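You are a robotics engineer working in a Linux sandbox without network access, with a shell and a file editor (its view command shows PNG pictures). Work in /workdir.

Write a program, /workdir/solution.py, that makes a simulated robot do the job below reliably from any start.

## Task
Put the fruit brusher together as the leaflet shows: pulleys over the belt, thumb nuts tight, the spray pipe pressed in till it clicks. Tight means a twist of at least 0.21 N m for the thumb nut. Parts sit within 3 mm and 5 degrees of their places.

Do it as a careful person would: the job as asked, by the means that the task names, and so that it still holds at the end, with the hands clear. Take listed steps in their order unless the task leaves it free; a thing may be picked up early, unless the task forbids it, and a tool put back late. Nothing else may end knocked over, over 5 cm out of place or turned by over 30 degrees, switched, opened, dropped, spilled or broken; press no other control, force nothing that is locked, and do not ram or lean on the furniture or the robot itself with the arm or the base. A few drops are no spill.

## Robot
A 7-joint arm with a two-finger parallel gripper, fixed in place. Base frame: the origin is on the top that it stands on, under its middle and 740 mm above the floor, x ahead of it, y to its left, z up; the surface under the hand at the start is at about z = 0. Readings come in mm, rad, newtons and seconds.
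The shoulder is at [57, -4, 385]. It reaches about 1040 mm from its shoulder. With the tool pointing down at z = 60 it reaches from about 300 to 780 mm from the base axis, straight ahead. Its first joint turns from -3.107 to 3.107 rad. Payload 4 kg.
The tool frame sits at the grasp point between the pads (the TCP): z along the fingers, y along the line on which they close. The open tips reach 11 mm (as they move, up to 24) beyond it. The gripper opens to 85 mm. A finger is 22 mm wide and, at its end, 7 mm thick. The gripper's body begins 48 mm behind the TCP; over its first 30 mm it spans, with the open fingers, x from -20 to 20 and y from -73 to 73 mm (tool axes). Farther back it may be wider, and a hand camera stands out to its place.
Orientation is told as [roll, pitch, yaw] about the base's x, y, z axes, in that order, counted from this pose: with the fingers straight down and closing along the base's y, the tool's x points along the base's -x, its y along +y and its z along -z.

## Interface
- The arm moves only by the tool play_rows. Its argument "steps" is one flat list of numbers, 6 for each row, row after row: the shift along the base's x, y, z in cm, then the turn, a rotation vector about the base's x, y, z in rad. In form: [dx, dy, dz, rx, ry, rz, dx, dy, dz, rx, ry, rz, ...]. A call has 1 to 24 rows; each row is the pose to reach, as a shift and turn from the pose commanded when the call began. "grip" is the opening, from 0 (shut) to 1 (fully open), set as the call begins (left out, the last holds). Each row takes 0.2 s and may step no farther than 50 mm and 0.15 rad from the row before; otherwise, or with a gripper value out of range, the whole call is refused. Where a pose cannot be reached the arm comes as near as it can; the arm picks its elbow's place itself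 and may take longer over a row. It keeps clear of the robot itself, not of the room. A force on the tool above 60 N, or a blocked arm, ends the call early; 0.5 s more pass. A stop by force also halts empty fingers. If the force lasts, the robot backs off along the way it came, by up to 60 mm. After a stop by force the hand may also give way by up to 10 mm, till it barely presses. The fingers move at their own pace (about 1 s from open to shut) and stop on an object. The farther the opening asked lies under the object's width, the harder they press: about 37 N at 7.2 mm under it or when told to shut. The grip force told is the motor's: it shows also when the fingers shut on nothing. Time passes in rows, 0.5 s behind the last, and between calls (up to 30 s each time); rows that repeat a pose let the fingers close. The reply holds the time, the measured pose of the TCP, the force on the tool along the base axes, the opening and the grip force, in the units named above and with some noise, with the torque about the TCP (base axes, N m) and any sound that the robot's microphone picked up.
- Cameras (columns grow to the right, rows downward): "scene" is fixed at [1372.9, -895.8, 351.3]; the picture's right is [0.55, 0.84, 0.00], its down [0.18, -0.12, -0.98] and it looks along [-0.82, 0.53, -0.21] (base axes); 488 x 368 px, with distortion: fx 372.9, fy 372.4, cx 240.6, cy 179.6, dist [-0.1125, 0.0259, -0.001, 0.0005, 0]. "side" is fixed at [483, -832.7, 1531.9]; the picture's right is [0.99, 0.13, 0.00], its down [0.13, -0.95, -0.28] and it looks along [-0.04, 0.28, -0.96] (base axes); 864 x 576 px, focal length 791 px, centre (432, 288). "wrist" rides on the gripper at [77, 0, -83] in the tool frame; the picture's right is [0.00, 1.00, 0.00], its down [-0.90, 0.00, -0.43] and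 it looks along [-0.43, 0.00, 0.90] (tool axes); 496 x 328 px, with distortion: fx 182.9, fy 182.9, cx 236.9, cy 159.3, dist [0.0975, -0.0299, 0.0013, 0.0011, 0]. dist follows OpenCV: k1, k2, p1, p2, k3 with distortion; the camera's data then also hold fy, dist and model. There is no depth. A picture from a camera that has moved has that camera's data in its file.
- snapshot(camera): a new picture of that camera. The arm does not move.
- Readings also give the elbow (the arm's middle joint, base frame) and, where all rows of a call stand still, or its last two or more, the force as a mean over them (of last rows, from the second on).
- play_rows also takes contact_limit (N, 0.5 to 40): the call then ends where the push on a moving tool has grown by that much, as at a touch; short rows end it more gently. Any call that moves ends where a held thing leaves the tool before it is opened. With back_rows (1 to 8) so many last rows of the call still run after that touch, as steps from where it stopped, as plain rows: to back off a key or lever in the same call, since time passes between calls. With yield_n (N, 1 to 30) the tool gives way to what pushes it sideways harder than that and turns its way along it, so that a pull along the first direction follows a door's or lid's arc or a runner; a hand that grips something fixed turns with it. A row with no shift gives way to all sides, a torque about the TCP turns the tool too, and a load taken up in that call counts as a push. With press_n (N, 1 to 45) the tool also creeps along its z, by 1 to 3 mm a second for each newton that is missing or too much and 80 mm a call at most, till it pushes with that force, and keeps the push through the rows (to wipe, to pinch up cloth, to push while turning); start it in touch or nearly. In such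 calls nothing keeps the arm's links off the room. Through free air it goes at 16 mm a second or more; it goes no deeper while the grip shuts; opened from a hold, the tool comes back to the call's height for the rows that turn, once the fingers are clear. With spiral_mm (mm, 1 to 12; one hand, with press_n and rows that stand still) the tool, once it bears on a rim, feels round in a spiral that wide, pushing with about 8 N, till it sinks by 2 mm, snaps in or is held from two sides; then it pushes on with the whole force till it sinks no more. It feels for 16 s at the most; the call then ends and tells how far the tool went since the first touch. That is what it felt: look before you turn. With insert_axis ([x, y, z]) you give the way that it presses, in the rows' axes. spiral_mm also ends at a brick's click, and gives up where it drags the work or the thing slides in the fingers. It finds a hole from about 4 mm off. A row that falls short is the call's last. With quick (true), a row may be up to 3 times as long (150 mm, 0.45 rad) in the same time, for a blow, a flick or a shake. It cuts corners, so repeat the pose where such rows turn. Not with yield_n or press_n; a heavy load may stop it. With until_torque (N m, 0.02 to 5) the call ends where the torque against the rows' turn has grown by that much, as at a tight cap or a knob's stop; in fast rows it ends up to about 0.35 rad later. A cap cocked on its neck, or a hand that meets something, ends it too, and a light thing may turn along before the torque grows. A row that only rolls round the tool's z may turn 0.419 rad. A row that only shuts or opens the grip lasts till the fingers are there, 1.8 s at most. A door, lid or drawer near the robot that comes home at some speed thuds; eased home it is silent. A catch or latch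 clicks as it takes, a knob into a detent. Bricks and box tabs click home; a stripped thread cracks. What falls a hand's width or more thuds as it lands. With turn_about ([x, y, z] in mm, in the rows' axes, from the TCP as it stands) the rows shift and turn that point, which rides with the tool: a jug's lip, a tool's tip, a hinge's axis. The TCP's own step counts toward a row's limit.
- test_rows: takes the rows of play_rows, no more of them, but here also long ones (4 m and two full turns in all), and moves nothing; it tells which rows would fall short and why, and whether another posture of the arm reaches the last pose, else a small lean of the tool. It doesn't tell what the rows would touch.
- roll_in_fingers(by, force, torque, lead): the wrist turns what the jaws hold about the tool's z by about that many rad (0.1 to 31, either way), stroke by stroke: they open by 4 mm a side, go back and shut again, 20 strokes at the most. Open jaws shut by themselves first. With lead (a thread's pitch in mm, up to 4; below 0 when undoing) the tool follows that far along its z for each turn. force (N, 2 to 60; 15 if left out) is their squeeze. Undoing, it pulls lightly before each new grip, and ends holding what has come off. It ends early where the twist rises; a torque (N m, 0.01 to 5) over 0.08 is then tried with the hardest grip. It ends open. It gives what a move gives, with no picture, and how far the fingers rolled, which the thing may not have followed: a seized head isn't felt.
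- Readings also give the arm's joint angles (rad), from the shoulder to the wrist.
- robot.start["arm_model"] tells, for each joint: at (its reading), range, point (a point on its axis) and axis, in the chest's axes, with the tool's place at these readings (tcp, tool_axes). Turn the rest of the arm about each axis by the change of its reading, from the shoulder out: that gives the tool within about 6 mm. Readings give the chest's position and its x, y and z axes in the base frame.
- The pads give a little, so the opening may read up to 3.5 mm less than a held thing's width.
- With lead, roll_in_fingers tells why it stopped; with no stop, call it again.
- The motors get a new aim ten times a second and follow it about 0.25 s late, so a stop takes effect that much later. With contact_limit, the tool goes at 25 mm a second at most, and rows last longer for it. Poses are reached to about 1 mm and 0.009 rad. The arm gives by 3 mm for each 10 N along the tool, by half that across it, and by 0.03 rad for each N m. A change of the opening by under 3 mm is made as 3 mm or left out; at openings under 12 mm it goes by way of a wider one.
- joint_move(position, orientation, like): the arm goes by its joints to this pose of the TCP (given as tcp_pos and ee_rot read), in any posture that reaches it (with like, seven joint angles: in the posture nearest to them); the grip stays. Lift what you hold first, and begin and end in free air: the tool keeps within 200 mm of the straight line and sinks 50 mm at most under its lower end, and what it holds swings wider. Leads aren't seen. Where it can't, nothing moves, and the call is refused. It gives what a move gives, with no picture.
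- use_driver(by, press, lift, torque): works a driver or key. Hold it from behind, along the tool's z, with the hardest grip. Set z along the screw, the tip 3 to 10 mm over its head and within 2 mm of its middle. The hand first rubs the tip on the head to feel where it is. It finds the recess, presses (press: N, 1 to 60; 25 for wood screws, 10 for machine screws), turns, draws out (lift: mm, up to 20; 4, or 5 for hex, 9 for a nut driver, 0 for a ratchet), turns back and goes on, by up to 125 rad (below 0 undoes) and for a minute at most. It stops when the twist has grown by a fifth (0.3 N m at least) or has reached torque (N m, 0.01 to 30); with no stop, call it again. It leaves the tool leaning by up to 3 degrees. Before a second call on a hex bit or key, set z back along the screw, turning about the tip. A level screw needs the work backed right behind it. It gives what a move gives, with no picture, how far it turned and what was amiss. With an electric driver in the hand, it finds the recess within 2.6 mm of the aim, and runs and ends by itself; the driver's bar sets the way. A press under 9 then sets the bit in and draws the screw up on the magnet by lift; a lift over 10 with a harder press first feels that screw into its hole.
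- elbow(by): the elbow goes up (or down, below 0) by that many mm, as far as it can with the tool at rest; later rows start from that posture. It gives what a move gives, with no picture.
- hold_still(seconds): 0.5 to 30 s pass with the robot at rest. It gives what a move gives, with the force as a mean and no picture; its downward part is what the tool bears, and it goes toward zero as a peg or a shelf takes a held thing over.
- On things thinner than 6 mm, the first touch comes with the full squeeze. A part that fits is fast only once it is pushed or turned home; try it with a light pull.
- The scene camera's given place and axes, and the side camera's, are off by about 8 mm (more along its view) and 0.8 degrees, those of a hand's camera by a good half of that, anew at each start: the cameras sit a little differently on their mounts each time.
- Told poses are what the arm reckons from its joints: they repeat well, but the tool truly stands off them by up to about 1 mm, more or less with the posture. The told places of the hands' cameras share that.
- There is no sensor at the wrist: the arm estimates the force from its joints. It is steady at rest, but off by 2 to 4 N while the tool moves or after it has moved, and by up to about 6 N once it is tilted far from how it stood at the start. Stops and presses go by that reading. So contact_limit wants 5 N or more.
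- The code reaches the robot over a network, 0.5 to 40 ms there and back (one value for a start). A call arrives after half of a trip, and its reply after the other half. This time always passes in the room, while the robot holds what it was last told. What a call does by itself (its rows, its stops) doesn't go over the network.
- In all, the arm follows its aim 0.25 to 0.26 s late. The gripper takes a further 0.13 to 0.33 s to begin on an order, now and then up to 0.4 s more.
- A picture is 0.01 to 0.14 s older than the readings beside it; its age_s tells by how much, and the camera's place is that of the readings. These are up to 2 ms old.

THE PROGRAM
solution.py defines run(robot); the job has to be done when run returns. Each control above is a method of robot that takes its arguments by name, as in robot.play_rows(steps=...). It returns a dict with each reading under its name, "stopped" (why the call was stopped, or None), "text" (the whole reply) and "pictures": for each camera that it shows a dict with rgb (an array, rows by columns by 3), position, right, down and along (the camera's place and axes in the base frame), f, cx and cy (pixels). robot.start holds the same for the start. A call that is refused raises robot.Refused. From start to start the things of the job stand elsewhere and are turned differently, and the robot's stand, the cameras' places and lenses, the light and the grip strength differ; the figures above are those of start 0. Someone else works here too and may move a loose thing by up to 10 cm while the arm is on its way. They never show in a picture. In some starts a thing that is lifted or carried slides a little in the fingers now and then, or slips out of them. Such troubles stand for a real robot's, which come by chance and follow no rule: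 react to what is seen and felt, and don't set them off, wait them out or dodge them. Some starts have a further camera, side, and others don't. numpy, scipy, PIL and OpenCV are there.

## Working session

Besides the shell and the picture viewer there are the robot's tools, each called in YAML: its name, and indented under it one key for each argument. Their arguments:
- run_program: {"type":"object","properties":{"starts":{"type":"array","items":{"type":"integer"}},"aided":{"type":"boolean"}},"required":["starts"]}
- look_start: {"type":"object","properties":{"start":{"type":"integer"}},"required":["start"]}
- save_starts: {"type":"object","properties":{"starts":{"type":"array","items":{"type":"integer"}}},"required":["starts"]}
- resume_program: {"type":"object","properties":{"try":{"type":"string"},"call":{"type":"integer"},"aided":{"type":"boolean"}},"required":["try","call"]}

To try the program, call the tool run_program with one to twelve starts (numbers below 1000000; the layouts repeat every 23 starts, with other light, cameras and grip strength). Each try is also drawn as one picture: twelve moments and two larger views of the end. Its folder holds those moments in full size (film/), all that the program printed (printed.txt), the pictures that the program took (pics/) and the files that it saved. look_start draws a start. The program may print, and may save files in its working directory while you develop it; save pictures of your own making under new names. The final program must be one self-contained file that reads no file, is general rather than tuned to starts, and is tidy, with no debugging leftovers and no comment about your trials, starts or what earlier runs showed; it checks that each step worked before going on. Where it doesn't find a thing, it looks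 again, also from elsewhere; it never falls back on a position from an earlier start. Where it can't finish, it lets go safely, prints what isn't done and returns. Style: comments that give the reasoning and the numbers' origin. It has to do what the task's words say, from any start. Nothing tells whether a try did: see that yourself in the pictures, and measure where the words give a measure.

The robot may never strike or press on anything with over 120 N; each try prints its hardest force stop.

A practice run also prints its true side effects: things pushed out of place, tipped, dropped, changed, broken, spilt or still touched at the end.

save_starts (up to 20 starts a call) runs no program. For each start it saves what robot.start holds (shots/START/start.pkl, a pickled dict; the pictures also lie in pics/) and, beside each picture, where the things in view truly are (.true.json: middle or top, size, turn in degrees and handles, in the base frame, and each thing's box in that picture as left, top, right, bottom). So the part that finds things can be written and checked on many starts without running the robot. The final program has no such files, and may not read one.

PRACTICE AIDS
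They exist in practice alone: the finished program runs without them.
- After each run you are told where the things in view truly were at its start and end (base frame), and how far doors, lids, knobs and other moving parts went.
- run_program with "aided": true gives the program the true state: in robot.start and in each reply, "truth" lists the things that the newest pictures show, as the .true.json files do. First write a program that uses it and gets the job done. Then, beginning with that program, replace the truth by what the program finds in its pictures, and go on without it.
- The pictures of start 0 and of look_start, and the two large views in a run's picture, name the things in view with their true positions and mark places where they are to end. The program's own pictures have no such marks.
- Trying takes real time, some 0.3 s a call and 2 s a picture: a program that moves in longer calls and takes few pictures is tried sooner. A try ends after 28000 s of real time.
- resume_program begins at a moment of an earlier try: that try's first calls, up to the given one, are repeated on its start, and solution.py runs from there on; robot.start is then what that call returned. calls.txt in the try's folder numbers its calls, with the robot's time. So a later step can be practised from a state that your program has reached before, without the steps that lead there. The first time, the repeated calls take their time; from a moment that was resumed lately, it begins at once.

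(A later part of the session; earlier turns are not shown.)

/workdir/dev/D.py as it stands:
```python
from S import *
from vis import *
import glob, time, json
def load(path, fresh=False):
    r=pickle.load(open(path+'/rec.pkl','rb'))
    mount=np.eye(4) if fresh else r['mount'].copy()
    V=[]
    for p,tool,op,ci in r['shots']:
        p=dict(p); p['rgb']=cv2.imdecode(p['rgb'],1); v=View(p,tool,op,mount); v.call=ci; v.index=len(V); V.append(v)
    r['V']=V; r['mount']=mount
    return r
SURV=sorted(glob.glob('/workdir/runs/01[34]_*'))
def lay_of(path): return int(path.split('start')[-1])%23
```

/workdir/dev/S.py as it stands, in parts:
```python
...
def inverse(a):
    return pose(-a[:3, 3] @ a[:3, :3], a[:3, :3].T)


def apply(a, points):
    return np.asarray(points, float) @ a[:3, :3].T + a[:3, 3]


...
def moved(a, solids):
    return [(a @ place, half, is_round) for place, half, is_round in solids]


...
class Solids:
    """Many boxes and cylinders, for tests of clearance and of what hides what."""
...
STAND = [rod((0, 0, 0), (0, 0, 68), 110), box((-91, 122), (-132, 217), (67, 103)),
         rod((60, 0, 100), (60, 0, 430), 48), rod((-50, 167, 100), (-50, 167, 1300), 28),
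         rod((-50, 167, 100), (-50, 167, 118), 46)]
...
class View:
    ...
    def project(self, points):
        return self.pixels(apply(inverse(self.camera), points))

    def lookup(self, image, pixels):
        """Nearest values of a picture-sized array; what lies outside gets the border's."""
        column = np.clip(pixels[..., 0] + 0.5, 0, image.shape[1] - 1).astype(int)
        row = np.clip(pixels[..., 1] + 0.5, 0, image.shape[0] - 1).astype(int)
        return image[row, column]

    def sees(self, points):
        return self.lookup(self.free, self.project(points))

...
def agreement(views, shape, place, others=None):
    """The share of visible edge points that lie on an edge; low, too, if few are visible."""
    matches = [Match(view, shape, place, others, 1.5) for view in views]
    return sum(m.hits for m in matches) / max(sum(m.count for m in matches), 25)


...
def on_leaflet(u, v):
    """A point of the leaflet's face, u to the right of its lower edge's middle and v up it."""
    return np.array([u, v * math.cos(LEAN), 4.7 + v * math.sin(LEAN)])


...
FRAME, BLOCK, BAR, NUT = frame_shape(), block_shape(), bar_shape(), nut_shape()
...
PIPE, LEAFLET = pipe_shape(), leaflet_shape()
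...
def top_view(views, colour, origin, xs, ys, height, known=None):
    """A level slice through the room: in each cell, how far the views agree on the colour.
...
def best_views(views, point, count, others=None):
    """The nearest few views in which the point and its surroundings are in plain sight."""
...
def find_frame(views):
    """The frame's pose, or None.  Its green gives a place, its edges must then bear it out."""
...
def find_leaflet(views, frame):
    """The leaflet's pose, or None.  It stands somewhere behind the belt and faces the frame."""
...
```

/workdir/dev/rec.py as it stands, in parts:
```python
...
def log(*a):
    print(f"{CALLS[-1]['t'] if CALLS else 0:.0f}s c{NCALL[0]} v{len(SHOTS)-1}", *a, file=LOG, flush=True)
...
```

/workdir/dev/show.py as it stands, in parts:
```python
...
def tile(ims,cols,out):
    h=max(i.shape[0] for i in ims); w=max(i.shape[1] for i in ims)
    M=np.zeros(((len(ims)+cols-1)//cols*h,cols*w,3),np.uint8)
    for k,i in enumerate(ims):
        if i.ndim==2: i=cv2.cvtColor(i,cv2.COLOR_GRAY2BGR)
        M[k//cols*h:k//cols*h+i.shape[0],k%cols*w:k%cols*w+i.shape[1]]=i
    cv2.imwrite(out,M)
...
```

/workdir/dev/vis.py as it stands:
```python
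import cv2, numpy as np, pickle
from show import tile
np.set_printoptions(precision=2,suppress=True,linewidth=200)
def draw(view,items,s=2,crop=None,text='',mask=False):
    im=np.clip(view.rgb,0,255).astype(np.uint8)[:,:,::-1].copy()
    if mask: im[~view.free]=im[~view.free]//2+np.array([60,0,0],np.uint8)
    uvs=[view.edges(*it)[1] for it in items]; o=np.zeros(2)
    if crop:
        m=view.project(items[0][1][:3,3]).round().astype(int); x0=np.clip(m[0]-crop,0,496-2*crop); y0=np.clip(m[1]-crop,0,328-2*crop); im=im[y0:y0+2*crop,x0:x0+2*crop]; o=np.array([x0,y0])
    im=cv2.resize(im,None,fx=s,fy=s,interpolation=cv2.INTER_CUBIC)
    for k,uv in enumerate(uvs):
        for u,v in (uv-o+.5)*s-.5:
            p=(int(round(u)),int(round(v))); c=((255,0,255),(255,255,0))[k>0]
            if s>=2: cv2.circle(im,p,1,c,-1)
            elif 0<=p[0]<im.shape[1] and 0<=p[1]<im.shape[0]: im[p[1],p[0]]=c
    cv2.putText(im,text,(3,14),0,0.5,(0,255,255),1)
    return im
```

```bash
cd /workdir/dev; cat > t5.py <<'E'
from D import *
ims=[]
for s in (0,20,1):
    r=load(f'../runs/015_start{s}'); V=r['V'][:19]; L=r['leaflet']; print(apply(inverse(r['frame']),L[:3,3]),agreement(V,LEAFLET,L))
    stripes = [apply(L, [on_leaflet(127.5 + 19 * k + du, v) for du in (-3, 0, 3) for v in range(48, 78, 6)]) for k in range(4)]
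    for v in best_views(V,stripes[2][7],2):
        col=[v.lookup(v.rgb, v.project(st)).mean(0) + 8 for st in stripes]; print(v.index,[round(math.log(r/b),2) for r,_,b in col],v.sees(np.concatenate(stripes)).all())
        im=draw(v,[(LEAFLET,L)],s=1)
        for u in v.project(np.concatenate(stripes)): im[int(u[1])%328,int(u[0])%496]=(0,0,255)
        ims.append(im)
tile(ims,3,'../v/a.png')
E
python t5.py
```

```text
[-152.2   225.61    0.56] 0.3975694444444444
17 [0.57, 0.02, -0.18, -0.34] True
15 [0.61, 0.03, -0.17, -0.34] True
[ 72.9  371.56  -0.  ] 0.23765432098765432
17 [0.3, 0.28, 0.32, 0.57] True
16 [0.27, 0.24, 0.52, 0.56] True
[-123.36  146.23    1.16] 0.4514851485148515
16 [-0.03, -0.2, 0.53, 0.94] False
17 [-0.05, -0.19, 1.14, 1.15] False
```

View /workdir/v/a.png

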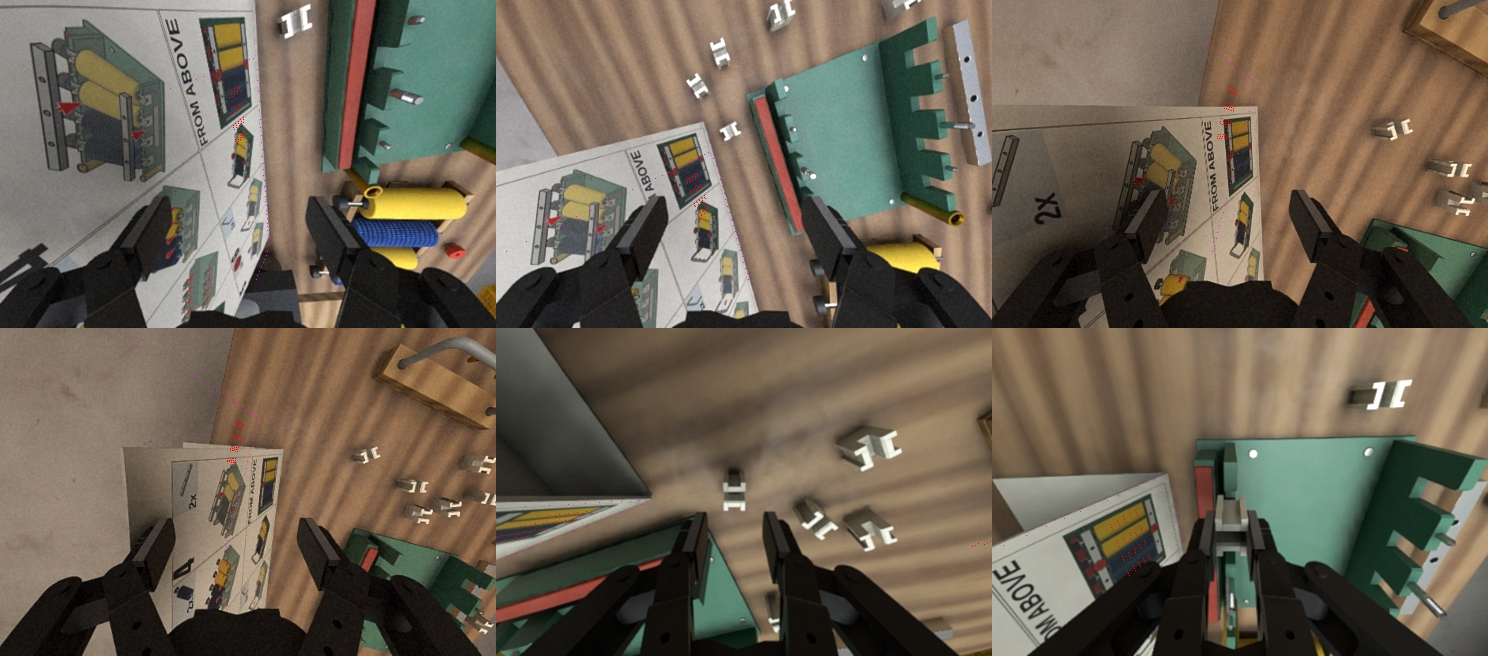

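```bash
cd /workdir/dev; cat > t5.py <<'E'
from D import *
ims=[]
for s in (0,20,1):
    r=load(f'../runs/015_start{s}',True); V=r['V'][:16]; F=find_frame(V[:1]); L=find_leaflet(V,F); L2=find_leaflet(V[:2],F)
    print(apply(inverse(F),L[:3,3]),agreement(V[:2],LEAFLET,L),apply(inverse(F),L2[:3,3]),agreement(V[:2],LEAFLET,L2))
    known = Solids(moved(F, FRAME.solids) + STAND)
    image, corner = top_view(V[:2], "pale", F, (-480, 400), (100, 420), 8, known)
    ims+=[draw(v,[(LEAFLET,L),(LEAFLET,L2)],s=1) for v in V[:2]]+[(image[::-1]*255).astype(np.uint8)]
tile(ims,3,'../v/a.png')
E
python t5.py; cut -c1-170 ../runs/015_start12/log.txt | grep -v "frame 0" | sed -n '22,200p' | head -70
```

```text
[-99.97 219.05   0.86] 0.9559748427672956 [-150.45  224.49    1.01] 0.6575342465753424
[ -0.12 233.91  -3.08] 0.42735042735042733 [ 70.37 368.91  -0.17] 0.7966101694915254
[-122.01  147.79    2.7 ] 0.8333333333333334 [-122.03  147.9     0.71] 0.88
142s c86 v28   inspect 0.87 [-0.7  0.5  1.1  0.1 -0.3  0.6]
142s c86 v28 PLAN bearing block at [199.5 423.5  15.1] up 1 r446 lean 0>0 w19/37  to [87. 85. 45.] q3 0.0
146s c89 v29   reloc bearing block 0.91 [-1.3 -0.1 -0.   0.   0.   0.6]
155s c95 v30   held 0.91 [ 0.7  0.7  0.5  0.   0.6 -0. ] slid 0.91 [ 0.7  0.7  0.2  0.1  1.4 -0. ] 
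159s c97 v30   insert 0 [ 0.1 -0.2  0.3] [-2.3, -0.3, 3.8] 
163s c100 v31   inspect 0.95 [-0.3  0.3  1.1  0.1 -0.3 -0.1]
163s c100 v31 PLAN bearing block at [417.5 475.9  14.9] up 1 r595 lean 0>0 w19/37  to [-87. -85.  45.] q3 0.0
168s c103 v32   reloc bearing block 0.83 [ 0.2  1.1  0.2  0.  -0.   0.2]
179s c109 v33   held 0.89 [-0.2  0.5  0.1  0.   0.2 -0. ] slid 0.87 [-0.2  0.5  0.   0.   0.6 -0. ] 
183s c111 v33   insert 0 [-0.  -0.1 -0.3] [-1.3, 0.0, 2.2] 
186s c114 v34   inspect 0.91 [-0.1  0.2  0.2  0.4 -0.7  0.5]
186s c114 v34 PLAN bearing block at [152.9 118.7  15.1] up 1 r166 lean 39>39 w28/39 skew to ('table', array([200.6, 303.8,   0. ])) q3 0.0
191s c117 v35   reloc bearing block 0.85 [-0.1 -1.  -0.1 -0.  -0.   0.4]
206s c126 v36   reloc bearing block 0.82 [ -3.2 -12.6  -0.   -0.    0.  -11.1]
206s c126 v36 PLAN bearing block at [193.7 292.7  15. ] up 1 r322 lean 0>0 w19/37  to [-29. -85.  45.] q3 -0.3
210s c129 v37   reloc bearing block 0.84 [-0.3 -1.   0.1  0.  -0.   2.7]
215s c133 v37 SETBACK the fingers missed a bearing block
224s c138 v39 PLAN bearing block at [192.6 269.7  15.1] up 1 r301 lean 0>0 w19/37  to [-29. -85.  45.] q3 -0.8
228s c141 v40   reloc bearing block 0.85 [-0.1  0.4 -0.  -0.  -0.  -0.2]
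233s c145 v40 SETBACK the fingers missed a bearing block
241s c150 v42 PLAN bearing block at [192.4 269.   14.8] up 1 r300 lean 0>0 w19/37  to [-29. -85.  45.] q3 -0.7
245s c153 v43   reloc bearing block 0.81 [-0.2  0.1  0.2  0.  -0.   0.2]
250s c157 v43 SETBACK the fingers missed a bearing block
258s c162 v45 PLAN bearing block at [191.4 266.4  14.9] up 1 r297 lean 0>0 w19/37  to [-29. -85.  45.] q3 -0.7
262s c165 v46   reloc bearing block 0.82 [-0.4  0.2  0.2  0.   0.   0.3]
267s c169 v46 SETBACK the fingers missed a bearing block
275s c174 v48 PLAN bearing block at [190.  264.7  15. ] up 1 r295 lean 0>0 w19/37  to [-29. -85.  45.] q3 -0.8
285s c178 v49   reloc bearing block 0.89 [ 0.  -0.6  0.2  0.   0.   0.3]
290s c182 v49 SETBACK the fingers missed a bearing block
298s c187 v51 PLAN bearing block at [189.7 263.1  15. ] up 1 r293 lean 0>0 w19/37  to [-29. -85.  45.] q3 -0.6
307s c191 v52   reloc bearing block 0.90 [-0.4  0.1  0.1  0.   0.   0.4]
312s c195 v52 SETBACK the fingers missed a bearing block
320s c200 v54 PLAN bearing block at [188.3 283.9  14.9] up 1 r312 lean 0>0 w19/37  to [-29. -85.  45.] q3 -0.4
330s c204 v55   reloc bearing block 0.82 [-0.5 -0.6  0.1  0.   0.  -0.1]
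335s c208 v55 SETBACK the fingers missed a bearing block
343s c213 v57 PLAN bearing block at [188.  283.8  15. ] up 1 r311 lean 0>0 w19/37  to [-29. -85.  45.] q3 -0.3
347s c216 v58   reloc bearing block 0.85 [ 0.2  0.3  0.1  0.   0.  -0.2]
352s c220 v58 SETBACK the fingers missed a bearing block
360s c225 v60 PLAN bearing block at [188.9 262.   15.1] up 1 r292 lean 0>0 w19/37  to [-29. -85.  45.] q3 -0.3
369s c229 v61   reloc bearing block 0.88 [-0.2 -0.4  0.1  0.   0.  -0.6]
374s c233 v61 SETBACK the fingers missed a bearing block
374s c233 v61 GIVEUP a bearing block could not be fitted
```

View /workdir/v/a.png

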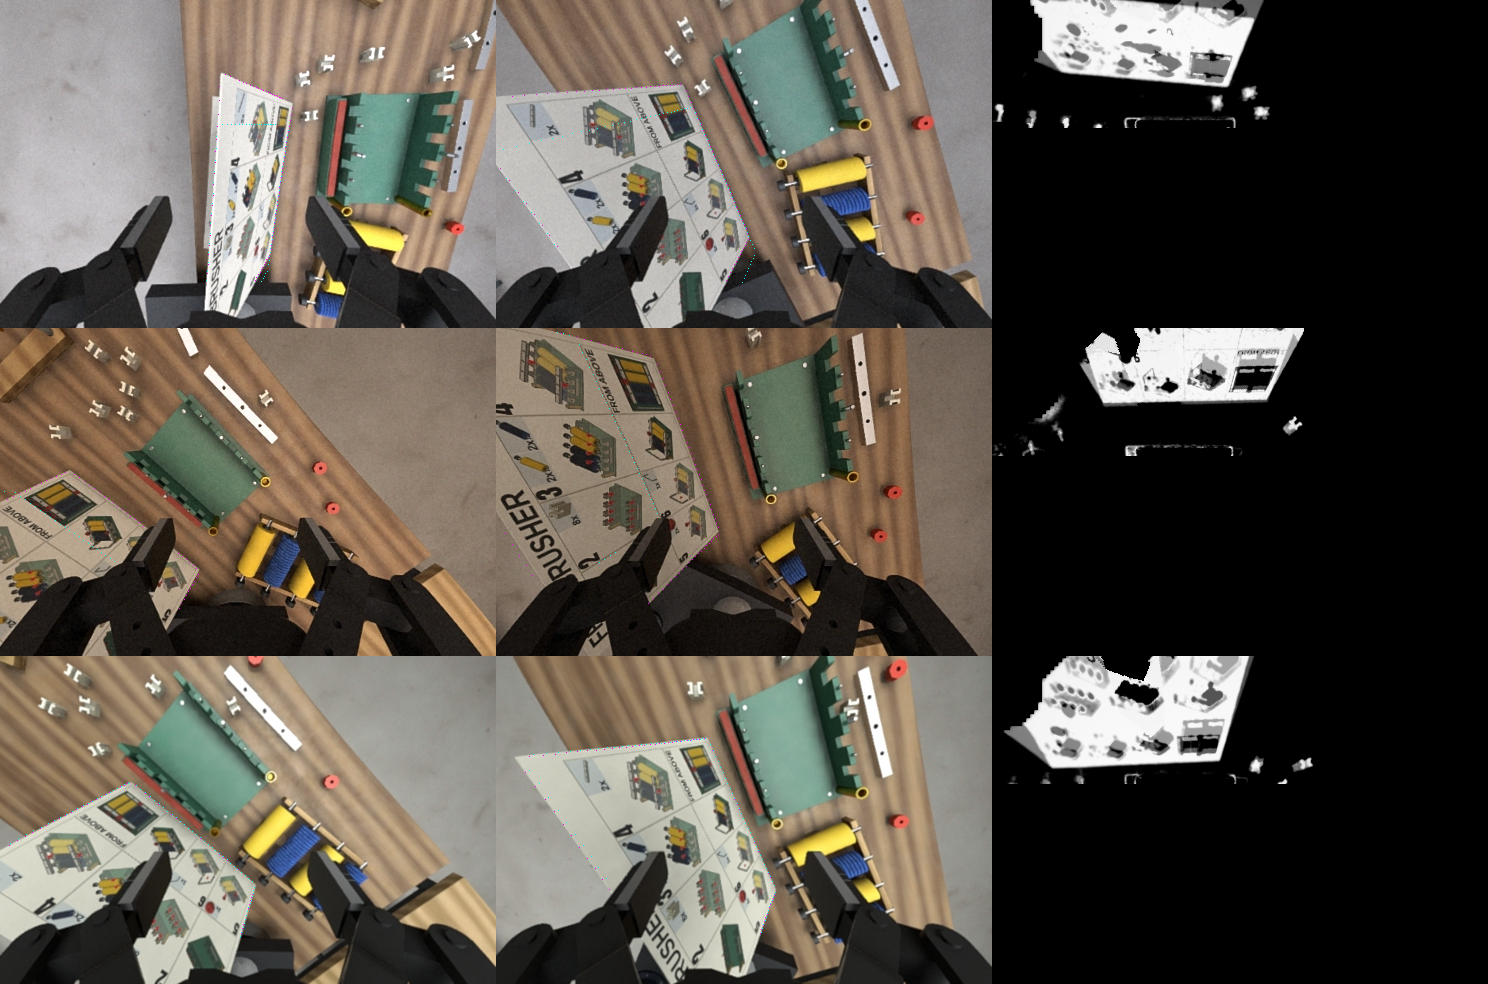

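```bash
cd /workdir; ls; wc -l src/*.py dev/*.py; cat src/a_geometry.py src/b_arm.py
```

```text
dev
mont.py
pics
runs
shots
solution.py
src
start0
v
   184 src/a_geometry.py
   221 src/b_arm.py
   218 src/c_camera.py
   268 src/d_shapes.py
   210 src/e_finding.py
   224 src/f_planning.py
   460 src/g_job.py
    13 dev/D.py
  1785 dev/S.py
    36 dev/ba1.py
     5 dev/build.py
    34 dev/cam.py
    17 dev/e1.py
    46 dev/e2.py
    36 dev/e3.py
    11 dev/e4.py
    37 dev/e5.py
    49 dev/e6.py
    88 dev/fitdim.py
    22 dev/k1.py
    25 dev/lay.py
    14 dev/m1.py
    35 dev/m2.py
    63 dev/m3.py
    63 dev/m3b.py
    33 dev/m4.py
    53 dev/mock.py
    22 dev/r_job.py
     7 dev/r_survey.py
    65 dev/rec.py
    20 dev/show.py
    11 dev/t1.py
    16 dev/t2.py
    10 dev/t3.py
    18 dev/t4.py
     9 dev/t5.py
    23 dev/t6.py
     6 dev/t7.py
    17 dev/vis.py
    67 dev/xlib.py
  4541 total
"""Put the fruit brusher together as its leaflet shows.

Everything is found with the hand camera: colour gives a rough place, and a fit of
the thing's edges gives its pose.  The frame is screwed down and its shape is known,
so it also serves to calibrate the camera's mount.  Each part is looked at again just
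before it is gripped, measured in the fingers against the frame just before it goes
in, and looked at once more after it is let go.

Units are mm, rad, N and N m.  Poses are 4 x 4 matrices in the base frame.  The sizes
of the parts and of the hand were measured in close-up pictures.
"""
import contextlib
import functools
import itertools
import math

import cv2
import numpy as np
from scipy.spatial.transform import Rotation

X, Y, Z = np.eye(3)
DEG = math.pi / 180


class Setback(Exception):
    """An attempt failed in a way that a new look and a new attempt may mend."""


class GiveUp(Exception):
    """The job cannot go on."""


# ---------------------------------------------------------------------------- geometry

def unit(v):
    v = np.asarray(v, float)
    return v / np.linalg.norm(v, axis=-1, keepdims=True)


def wrap(angle, period=2 * math.pi):
    return (angle + period / 2) % period - period / 2


def rot(vector):
    return cv2.Rodrigues(np.asarray(vector, float))[0]


def rotvec(matrix):
    return Rotation.from_matrix(matrix[:3, :3]).as_rotvec()


def pose(position=(0, 0, 0), axes=np.eye(3)):
    result = np.eye(4)
    result[:3, :3], result[:3, 3] = axes, position
    return result


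def shift(x, y, z):
    return pose((x, y, z))


def turn(axis, angle):
    return pose(axes=rot(axis * angle))


def upright(x, y, z, yaw):
    return pose((x, y, z), rot(Z * yaw))


def inverse(a):
    return pose(-a[:3, 3] @ a[:3, :3], a[:3, :3].T)


def apply(a, points):
    return np.asarray(points, float) @ a[:3, :3].T + a[:3, 3]


def orthonormal(axes):
    u, _, v = np.linalg.svd(axes)
    return u @ v


def yaw_of(a):
    return math.atan2(a[1, 0], a[0, 0])


def apart(a, b):
    """Distance and angle between two poses."""
    cosine = (np.sum(a[:3, :3] * b[:3, :3]) - 1) / 2
    return np.linalg.norm(a[:3, 3] - b[:3, 3]), math.acos(np.clip(cosine, -1, 1))


def straight(a, b, step=45.0, step_angle=0.14):
    """Poses on the straight way from a (left out) to b."""
    distance, angle = apart(a, b)
    count = max(1, math.ceil(max(distance / step, angle / step_angle)))
    way, twist = b[:3, 3] - a[:3, 3], rotvec(b @ inverse(a))
    return [pose(a[:3, 3] + way * t, rot(twist * t) @ a[:3, :3])
            for t in np.arange(1, count + 1) / count]


def box(xs, ys, zs):
    """A solid as (pose, half sizes, is it round): a box between these bounds."""
    bounds = np.array([xs, ys, zs], float)
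    return pose(bounds.mean(1)), np.ptp(bounds, axis=1) / 2, False


def rod(a, b, radius):
    """A solid cylinder from a to b."""
    a, b = np.array(a, float), np.array(b, float)
    along = unit(b - a)
    across = unit(np.cross(along, X if abs(along[0]) < 0.9 else Y))
    axes = np.column_stack([across, np.cross(along, across), along])
    return pose((a + b) / 2, axes), np.array([radius, radius, np.linalg.norm(b - a) / 2]), True


def moved(a, solids):
    return [(a @ place, half, is_round) for place, half, is_round in solids]


def skin(solids, step):
    """Points on the surfaces of the solids, at most about `step` apart."""
    result = []
    for place, half, is_round in solids:
        ticks = [np.linspace(-h, h, math.ceil(2 * h / step) + 1) for h in half]
        points = np.array(list(itertools.product(*ticks)))
        points = points[(np.abs(points) > half - 1e-6).any(1)]
        if is_round:
            radius = np.hypot(points[:, 0], points[:, 1])
            points[:, :2] *= np.minimum(1, half[0] / np.maximum(radius, 1e-6))[:, None]
        result.append(apply(place, points))
    return np.concatenate(result)


class Solids:
    """Many boxes and cylinders, for tests of clearance and of what hides what."""

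    def __init__(self, solids):
        self.centre = np.array([s[0][:3, 3] for s in solids])
        self.axes = np.array([s[0][:3, :3] for s in solids])
        self.half = np.array([s[1] for s in solids])
        self.round = np.array([s[2] for s in solids])
        self.extent = np.einsum("mij,mj->mi", np.abs(self.axes), self.half)

    def near(self, low, high):
        return np.flatnonzero(((self.centre + self.extent > low)
                               & (self.centre - self.extent < high)).all(1))

    def clearance(self, points, most=25.0):
        """Least distance of the points from the solids: below 0 inside, `most` at most."""
        least = most
        for i in self.near(points.min(0) - most, points.max(0) + most):
            out = np.abs((points - self.centre[i]) @ self.axes[i])
            if self.round[i]:
                out[:, 0] = np.hypot(out[:, 0], out[:, 1])
                out[:, 1] = 0
            out -= self.half[i]
            worst = np.maximum(np.maximum(out[:, 0], out[:, 1]), out[:, 2])
            if worst.min() < 0:
                least = min(least, worst.min())
            elif worst.min() < least:
                least = min(least, np.linalg.norm(np.maximum(out[worst < least], 0), axis=1).min())
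        return least

    def hide(self, points, eye, shrink=0.4):
        """Which points the solids hide from the eye.  Shrunk, they spare their own edges."""
        hidden = np.zeros(len(points), bool)
        if len(points) == 0:
            return hidden
        for i in self.near(np.minimum(points.min(0), eye), np.maximum(points.max(0), eye)):
            origin = (eye - self.centre[i]) @ self.axes[i]
            ray = (points - eye) @ self.axes[i] + 1e-9
            half = self.half[i] - shrink
            a, b = (-half - origin) / ray, (half - origin) / ray
            enter, leave = np.minimum(a, b), np.maximum(a, b)
            if self.round[i]:
                square = (ray[:, :2] ** 2).sum(1)
                middle = -(ray[:, :2] @ origin[:2]) / square
                spread = middle ** 2 - (origin[:2] @ origin[:2] - half[0] ** 2) / square
                spread = np.sqrt(np.maximum(spread, 0))
                enter[:, :2], leave[:, :2] = (middle - spread)[:, None], (middle + spread)[:, None]
            enter, leave = enter.max(1), leave.min(1)
            hidden |= (leave > np.maximum(enter, 0)) & (enter < 1)
        return hidden


# --------------------------------------------------------------------------- the robot

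DOWN = np.diag([-1.0, 1.0, -1.0])  # the tool's axes when roll, pitch and yaw are 0
OPEN = 85.0                        # the widest opening
SHOULDER = np.array([60.0, 0.0, 385.0])
WRIST = 309.5                      # from the TCP back to the middle of the wrist
ARM_SPAN = 730.0                   # upper arm 421 plus forearm 314, short of dead straight
EASY_POSTURE = np.array([0.0, 0.5, 0.0, 1.4, 0.0, 1.2, 0.0])  # elbow up, wrist unwound

# The robot's own stand: foot, plate, the arm's column, and a pole with its flange.
STAND = [rod((0, 0, 0), (0, 0, 68), 110), box((-91, 122), (-132, 217), (67, 103)),
         rod((60, 0, 100), (60, 0, 430), 48), rod((-50, 167, 100), (-50, 167, 1300), 28),
         rod((-50, 167, 100), (-50, 167, 118), 46)]


def finger_tip(opening):
    """How far the tips reach beyond the TCP: they swing on links 57.5 long."""
    return math.sqrt(57.5 ** 2 - (opening / 2 - 5.7) ** 2) - 33.0


def finger_solids(opening):
    """Both fingers in the tool's frame: pad, its backing, and the widening knuckle."""
    tip, inner = finger_tip(opening), opening / 2
    layers = [(11, 0, 7, 0, 37), (8, 7, 11, 6, 37), (14, 0, 22, 37, 47), (19.5, 0, 31, 47, 60)]
    return [box((-x, x), (side * (inner + near), side * (inner + far)), (tip - low, tip - high))
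            for x, near, far, low, high in layers for side in (-1, 1)]


def body_solids(opening):
    """The rest of the hand: links, palm, barrel, camera, its counterpart, wrist module."""
    outer = min(opening / 2 + 40, 73)
    links = [box((-20, 20), (side * opening / 2, side * outer), (finger_tip(opening) - 60, -56))
             for side in (-1, 1)]
    return links + [box((-20, 20), (-40, 40), (-48, -56)), box((-20, 20), (-69, 69), (-56, -93)),
                    rod((0, 0, -93), (0, 0, -250), 40), box((66, 99), (-15, 15), (-118, -79)),
                    box((-58, -36), (-22, 22), (-121, -82)), box((30, 78), (-48, 48), (-170, -137))]


@functools.lru_cache(maxsize=None)
def hand_points(opening):
    """Points on the hand, close enough on the fingers that no pin fits between them."""
    return np.concatenate([skin(finger_solids(opening), 6), skin(body_solids(opening), 11)])


def polar(tool):
    """A tool pose as bearing, radius and height about the first joint, twist and lean.

    The twist is 0 with the camera on the outer side, where the last joint is near 0.
    """
    x, y, z = tool[:3, 3] - SHOULDER * [1, 1, 0]
    bearing = math.atan2(y, x)
    axes = rot(Z * -bearing) @ tool[:3, :3]
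    lean = np.cross(-Z, axes[:, 2])
    sine = np.linalg.norm(lean)
    lean *= math.atan2(sine, -axes[2, 2]) / max(sine, 1e-9)
    return np.array([bearing, math.hypot(x, y), z, yaw_of(rot(-lean) @ axes), lean[0], lean[1]])


def from_polar(values):
    bearing, radius, z, twist, lean_x, lean_y = values
    axes = rot(Z * bearing) @ rot([lean_x, lean_y, 0]) @ rot(Z * (twist + math.pi)) @ DOWN
    return pose((SHOULDER[0] + radius * math.cos(bearing), radius * math.sin(bearing), z), axes)


def wrist_span(tool):
    return np.linalg.norm(tool[:3, 3] - WRIST * tool[:3, 2] - SHOULDER)


class Kinematics:
    """Foresees the joint angles along a path, and with them where the arm's links go."""

    def __init__(self, start):
        model = start["arm_model"]
        chest = pose(start["chest position"], np.array(start["chest axes"]).T)
        self.at = np.array(model["at"])
        self.low, self.high = np.array(model["range"]).T + [[0.06], [-0.06]]
        self.points = apply(chest, model["point"])
        self.axes = unit(model["axis"]) @ chest[:3, :3].T
        self.tool = chest @ pose(model["tcp"], orthonormal(np.array(model["tool_axes"]).T))

    def forward(self, joints):
        """The tool's pose, and each joint's point and axis."""
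        matrix, offset = np.eye(3), np.zeros(3)
        points, axes = np.empty((7, 3)), np.empty((7, 3))
        for i, change in enumerate(joints - self.at):
            points[i], axes[i] = matrix @ self.points[i] + offset, matrix @ self.axes[i]
            matrix = matrix @ rot(self.axes[i] * change)
            offset = points[i] - matrix @ self.points[i]
        return pose(offset, matrix) @ self.tool, points, axes

    def solve(self, joints, goal):
        """The joints at a nearby pose, moved as little as may be, as the arm does; or None."""
        for _ in range(10):
            tool, points, axes = self.forward(joints)
            error = np.r_[(goal[:3, 3] - tool[:3, 3]) / 1000,
                          cv2.Rodrigues(goal[:3, :3] @ tool[:3, :3].T)[0].ravel()]
            if np.abs(error).max() < 0.001:
                return joints
            jacobian = np.r_[np.cross(axes, tool[:3, 3] - points).T / 1000, axes.T]
            for _ in range(2):  # the second time without the joints that would pass their ends
                step = jacobian.T @ np.linalg.solve(jacobian @ jacobian.T + 1e-5 * np.eye(6), error)
                stuck = (((joints <= self.low) & (step < 0)) | ((joints >= self.high) & (step > 0)))
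                if not stuck.any():
                    break
                jacobian[:, stuck] = 0
            step *= min(1, 0.3 / max(np.abs(step).max(), 1e-9))
            joints = np.clip(joints + step, self.low, self.high)
        return None

    def link_points(self, joints):
        """Middles of balls (radius LINK_RADIUS) that cover the upper arm, forearm and wrist."""
        _, points, _ = self.forward(joints)
        shoulder, elbow, wrist, flange = points[[1, 3, 5, 6]]
        return np.r_[np.linspace(shoulder, elbow, 12)[4:], np.linspace(elbow, wrist, 9),
                     np.linspace(wrist, flange, 6)[:2]]


LINK_RADIUS = 50.0


class Arm:
    """Moves the robot and keeps count of its commanded pose, which the rows start from."""

    def __init__(self, robot):
        self.robot = robot
        self.kinematics = Kinematics(robot.start)
        self.heard = []
        self.read(robot.start)
        self.aim = self.tool
        self.opening = self.width

    def read(self, reply):
        self.reply = reply
        axes = Rotation.from_euler("xyz", reply["ee_rot"]).as_matrix() @ DOWN
        self.tool = pose(reply["tcp_pos"], axes)
        self.joints = np.array(reply["joint angles"], float)
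        self.width = reply["grip_width"]
        self.heard += [line for line in reply["text"].splitlines() if line.startswith("heard")]

    def play(self, path, **options):
        """Run the poses as rows.  Gives why the call stopped, or None."""
        for first in range(0, len(path), 24):
            rows = path[first:first + 24]
            steps = [np.r_[(row[:3, 3] - self.aim[:3, 3]) / 10, rotvec(row @ inverse(self.aim))]
                     for row in rows]
            self.read(self.robot.play_rows(steps=np.ravel(steps).tolist(), **options))
            why = self.reply["stopped"]
            if not why and "out of reach" in self.reply["text"]:
                why = "out of reach"
            if why:
                self.aim = self.tool
                return why
            self.aim = rows[-1]
        return None

    def follow(self, path):
        """Go along a path through free air and come to rest at its end."""
        why = self.play(path + path[-1:])
        if why:
            raise Setback(why)
        # In free air the tool rests within 1 mm of its aim, so more is an error of count.
        distance, angle = apart(self.tool, self.aim)
        if distance > 1.5 or angle > 0.015:
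            self.aim = self.tool

    def go(self, goal, step=45.0):
        self.follow(straight(self.aim, goal, step))

    def feel(self, path, force):
        """Go slowly along a path; True if a touch of that force ended it early."""
        why = self.play(path + path[-1:], contact_limit=force)
        if why and "force on the tool" not in why:
            raise Setback(why)
        return bool(why)

    def grip(self, opening):
        self.opening = opening
        self.play([self.aim], grip=opening / OPEN)

    def ease_posture(self):
        """Bring the elbow up and the joints away from their ends, with the tool high and free."""
        like = EASY_POSTURE + np.eye(7)[0] * polar(self.aim)[0]
        like[6] = self.twist()
        angles = Rotation.from_matrix(self.aim[:3, :3] @ DOWN).as_euler("xyz")
        try:
            self.read(self.robot.joint_move(position=self.aim[:3, 3].tolist(),
                                            orientation=angles.tolist(), like=like.tolist()))
        except self.robot.Refused as refusal:
            raise Setback(str(refusal))
        self.aim = self.tool

    def twist(self):
        return unwound_twist(self.aim, self.joints)


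def unwound_twist(tool, joints):
    """The polar twist, counted on past half a turn on the side where the last joint is."""
    return joints[6] + wrap(polar(tool)[3] - joints[6])


def swing(start, joints, goal, rise, bulge):
    """A path round the first joint from start to goal, `rise` higher and `bulge` farther out."""
    a, b = polar(start), polar(goal)
    a[3] = unwound_twist(start, joints)
    t = np.linspace(0, 1, 81)
    values = a + t[:, None] * (b - a)
    if rise:
        # Up, over at one height, and down.
        values[:, 1] += bulge
        values[:, 2] = max(a[2], b[2]) + rise
    dense = [from_polar(v) for v in values]
    if rise:
        dense = straight(start, dense[0], 9) + dense + straight(dense[-1], goal, 9)
    path, last = [], start
    for here, then in zip(dense, dense[1:] + [None]):
        if then is None or np.any(np.array(apart(last, then)) > (47, 0.145)):
            path.append(here)
            last = here
    return path
```

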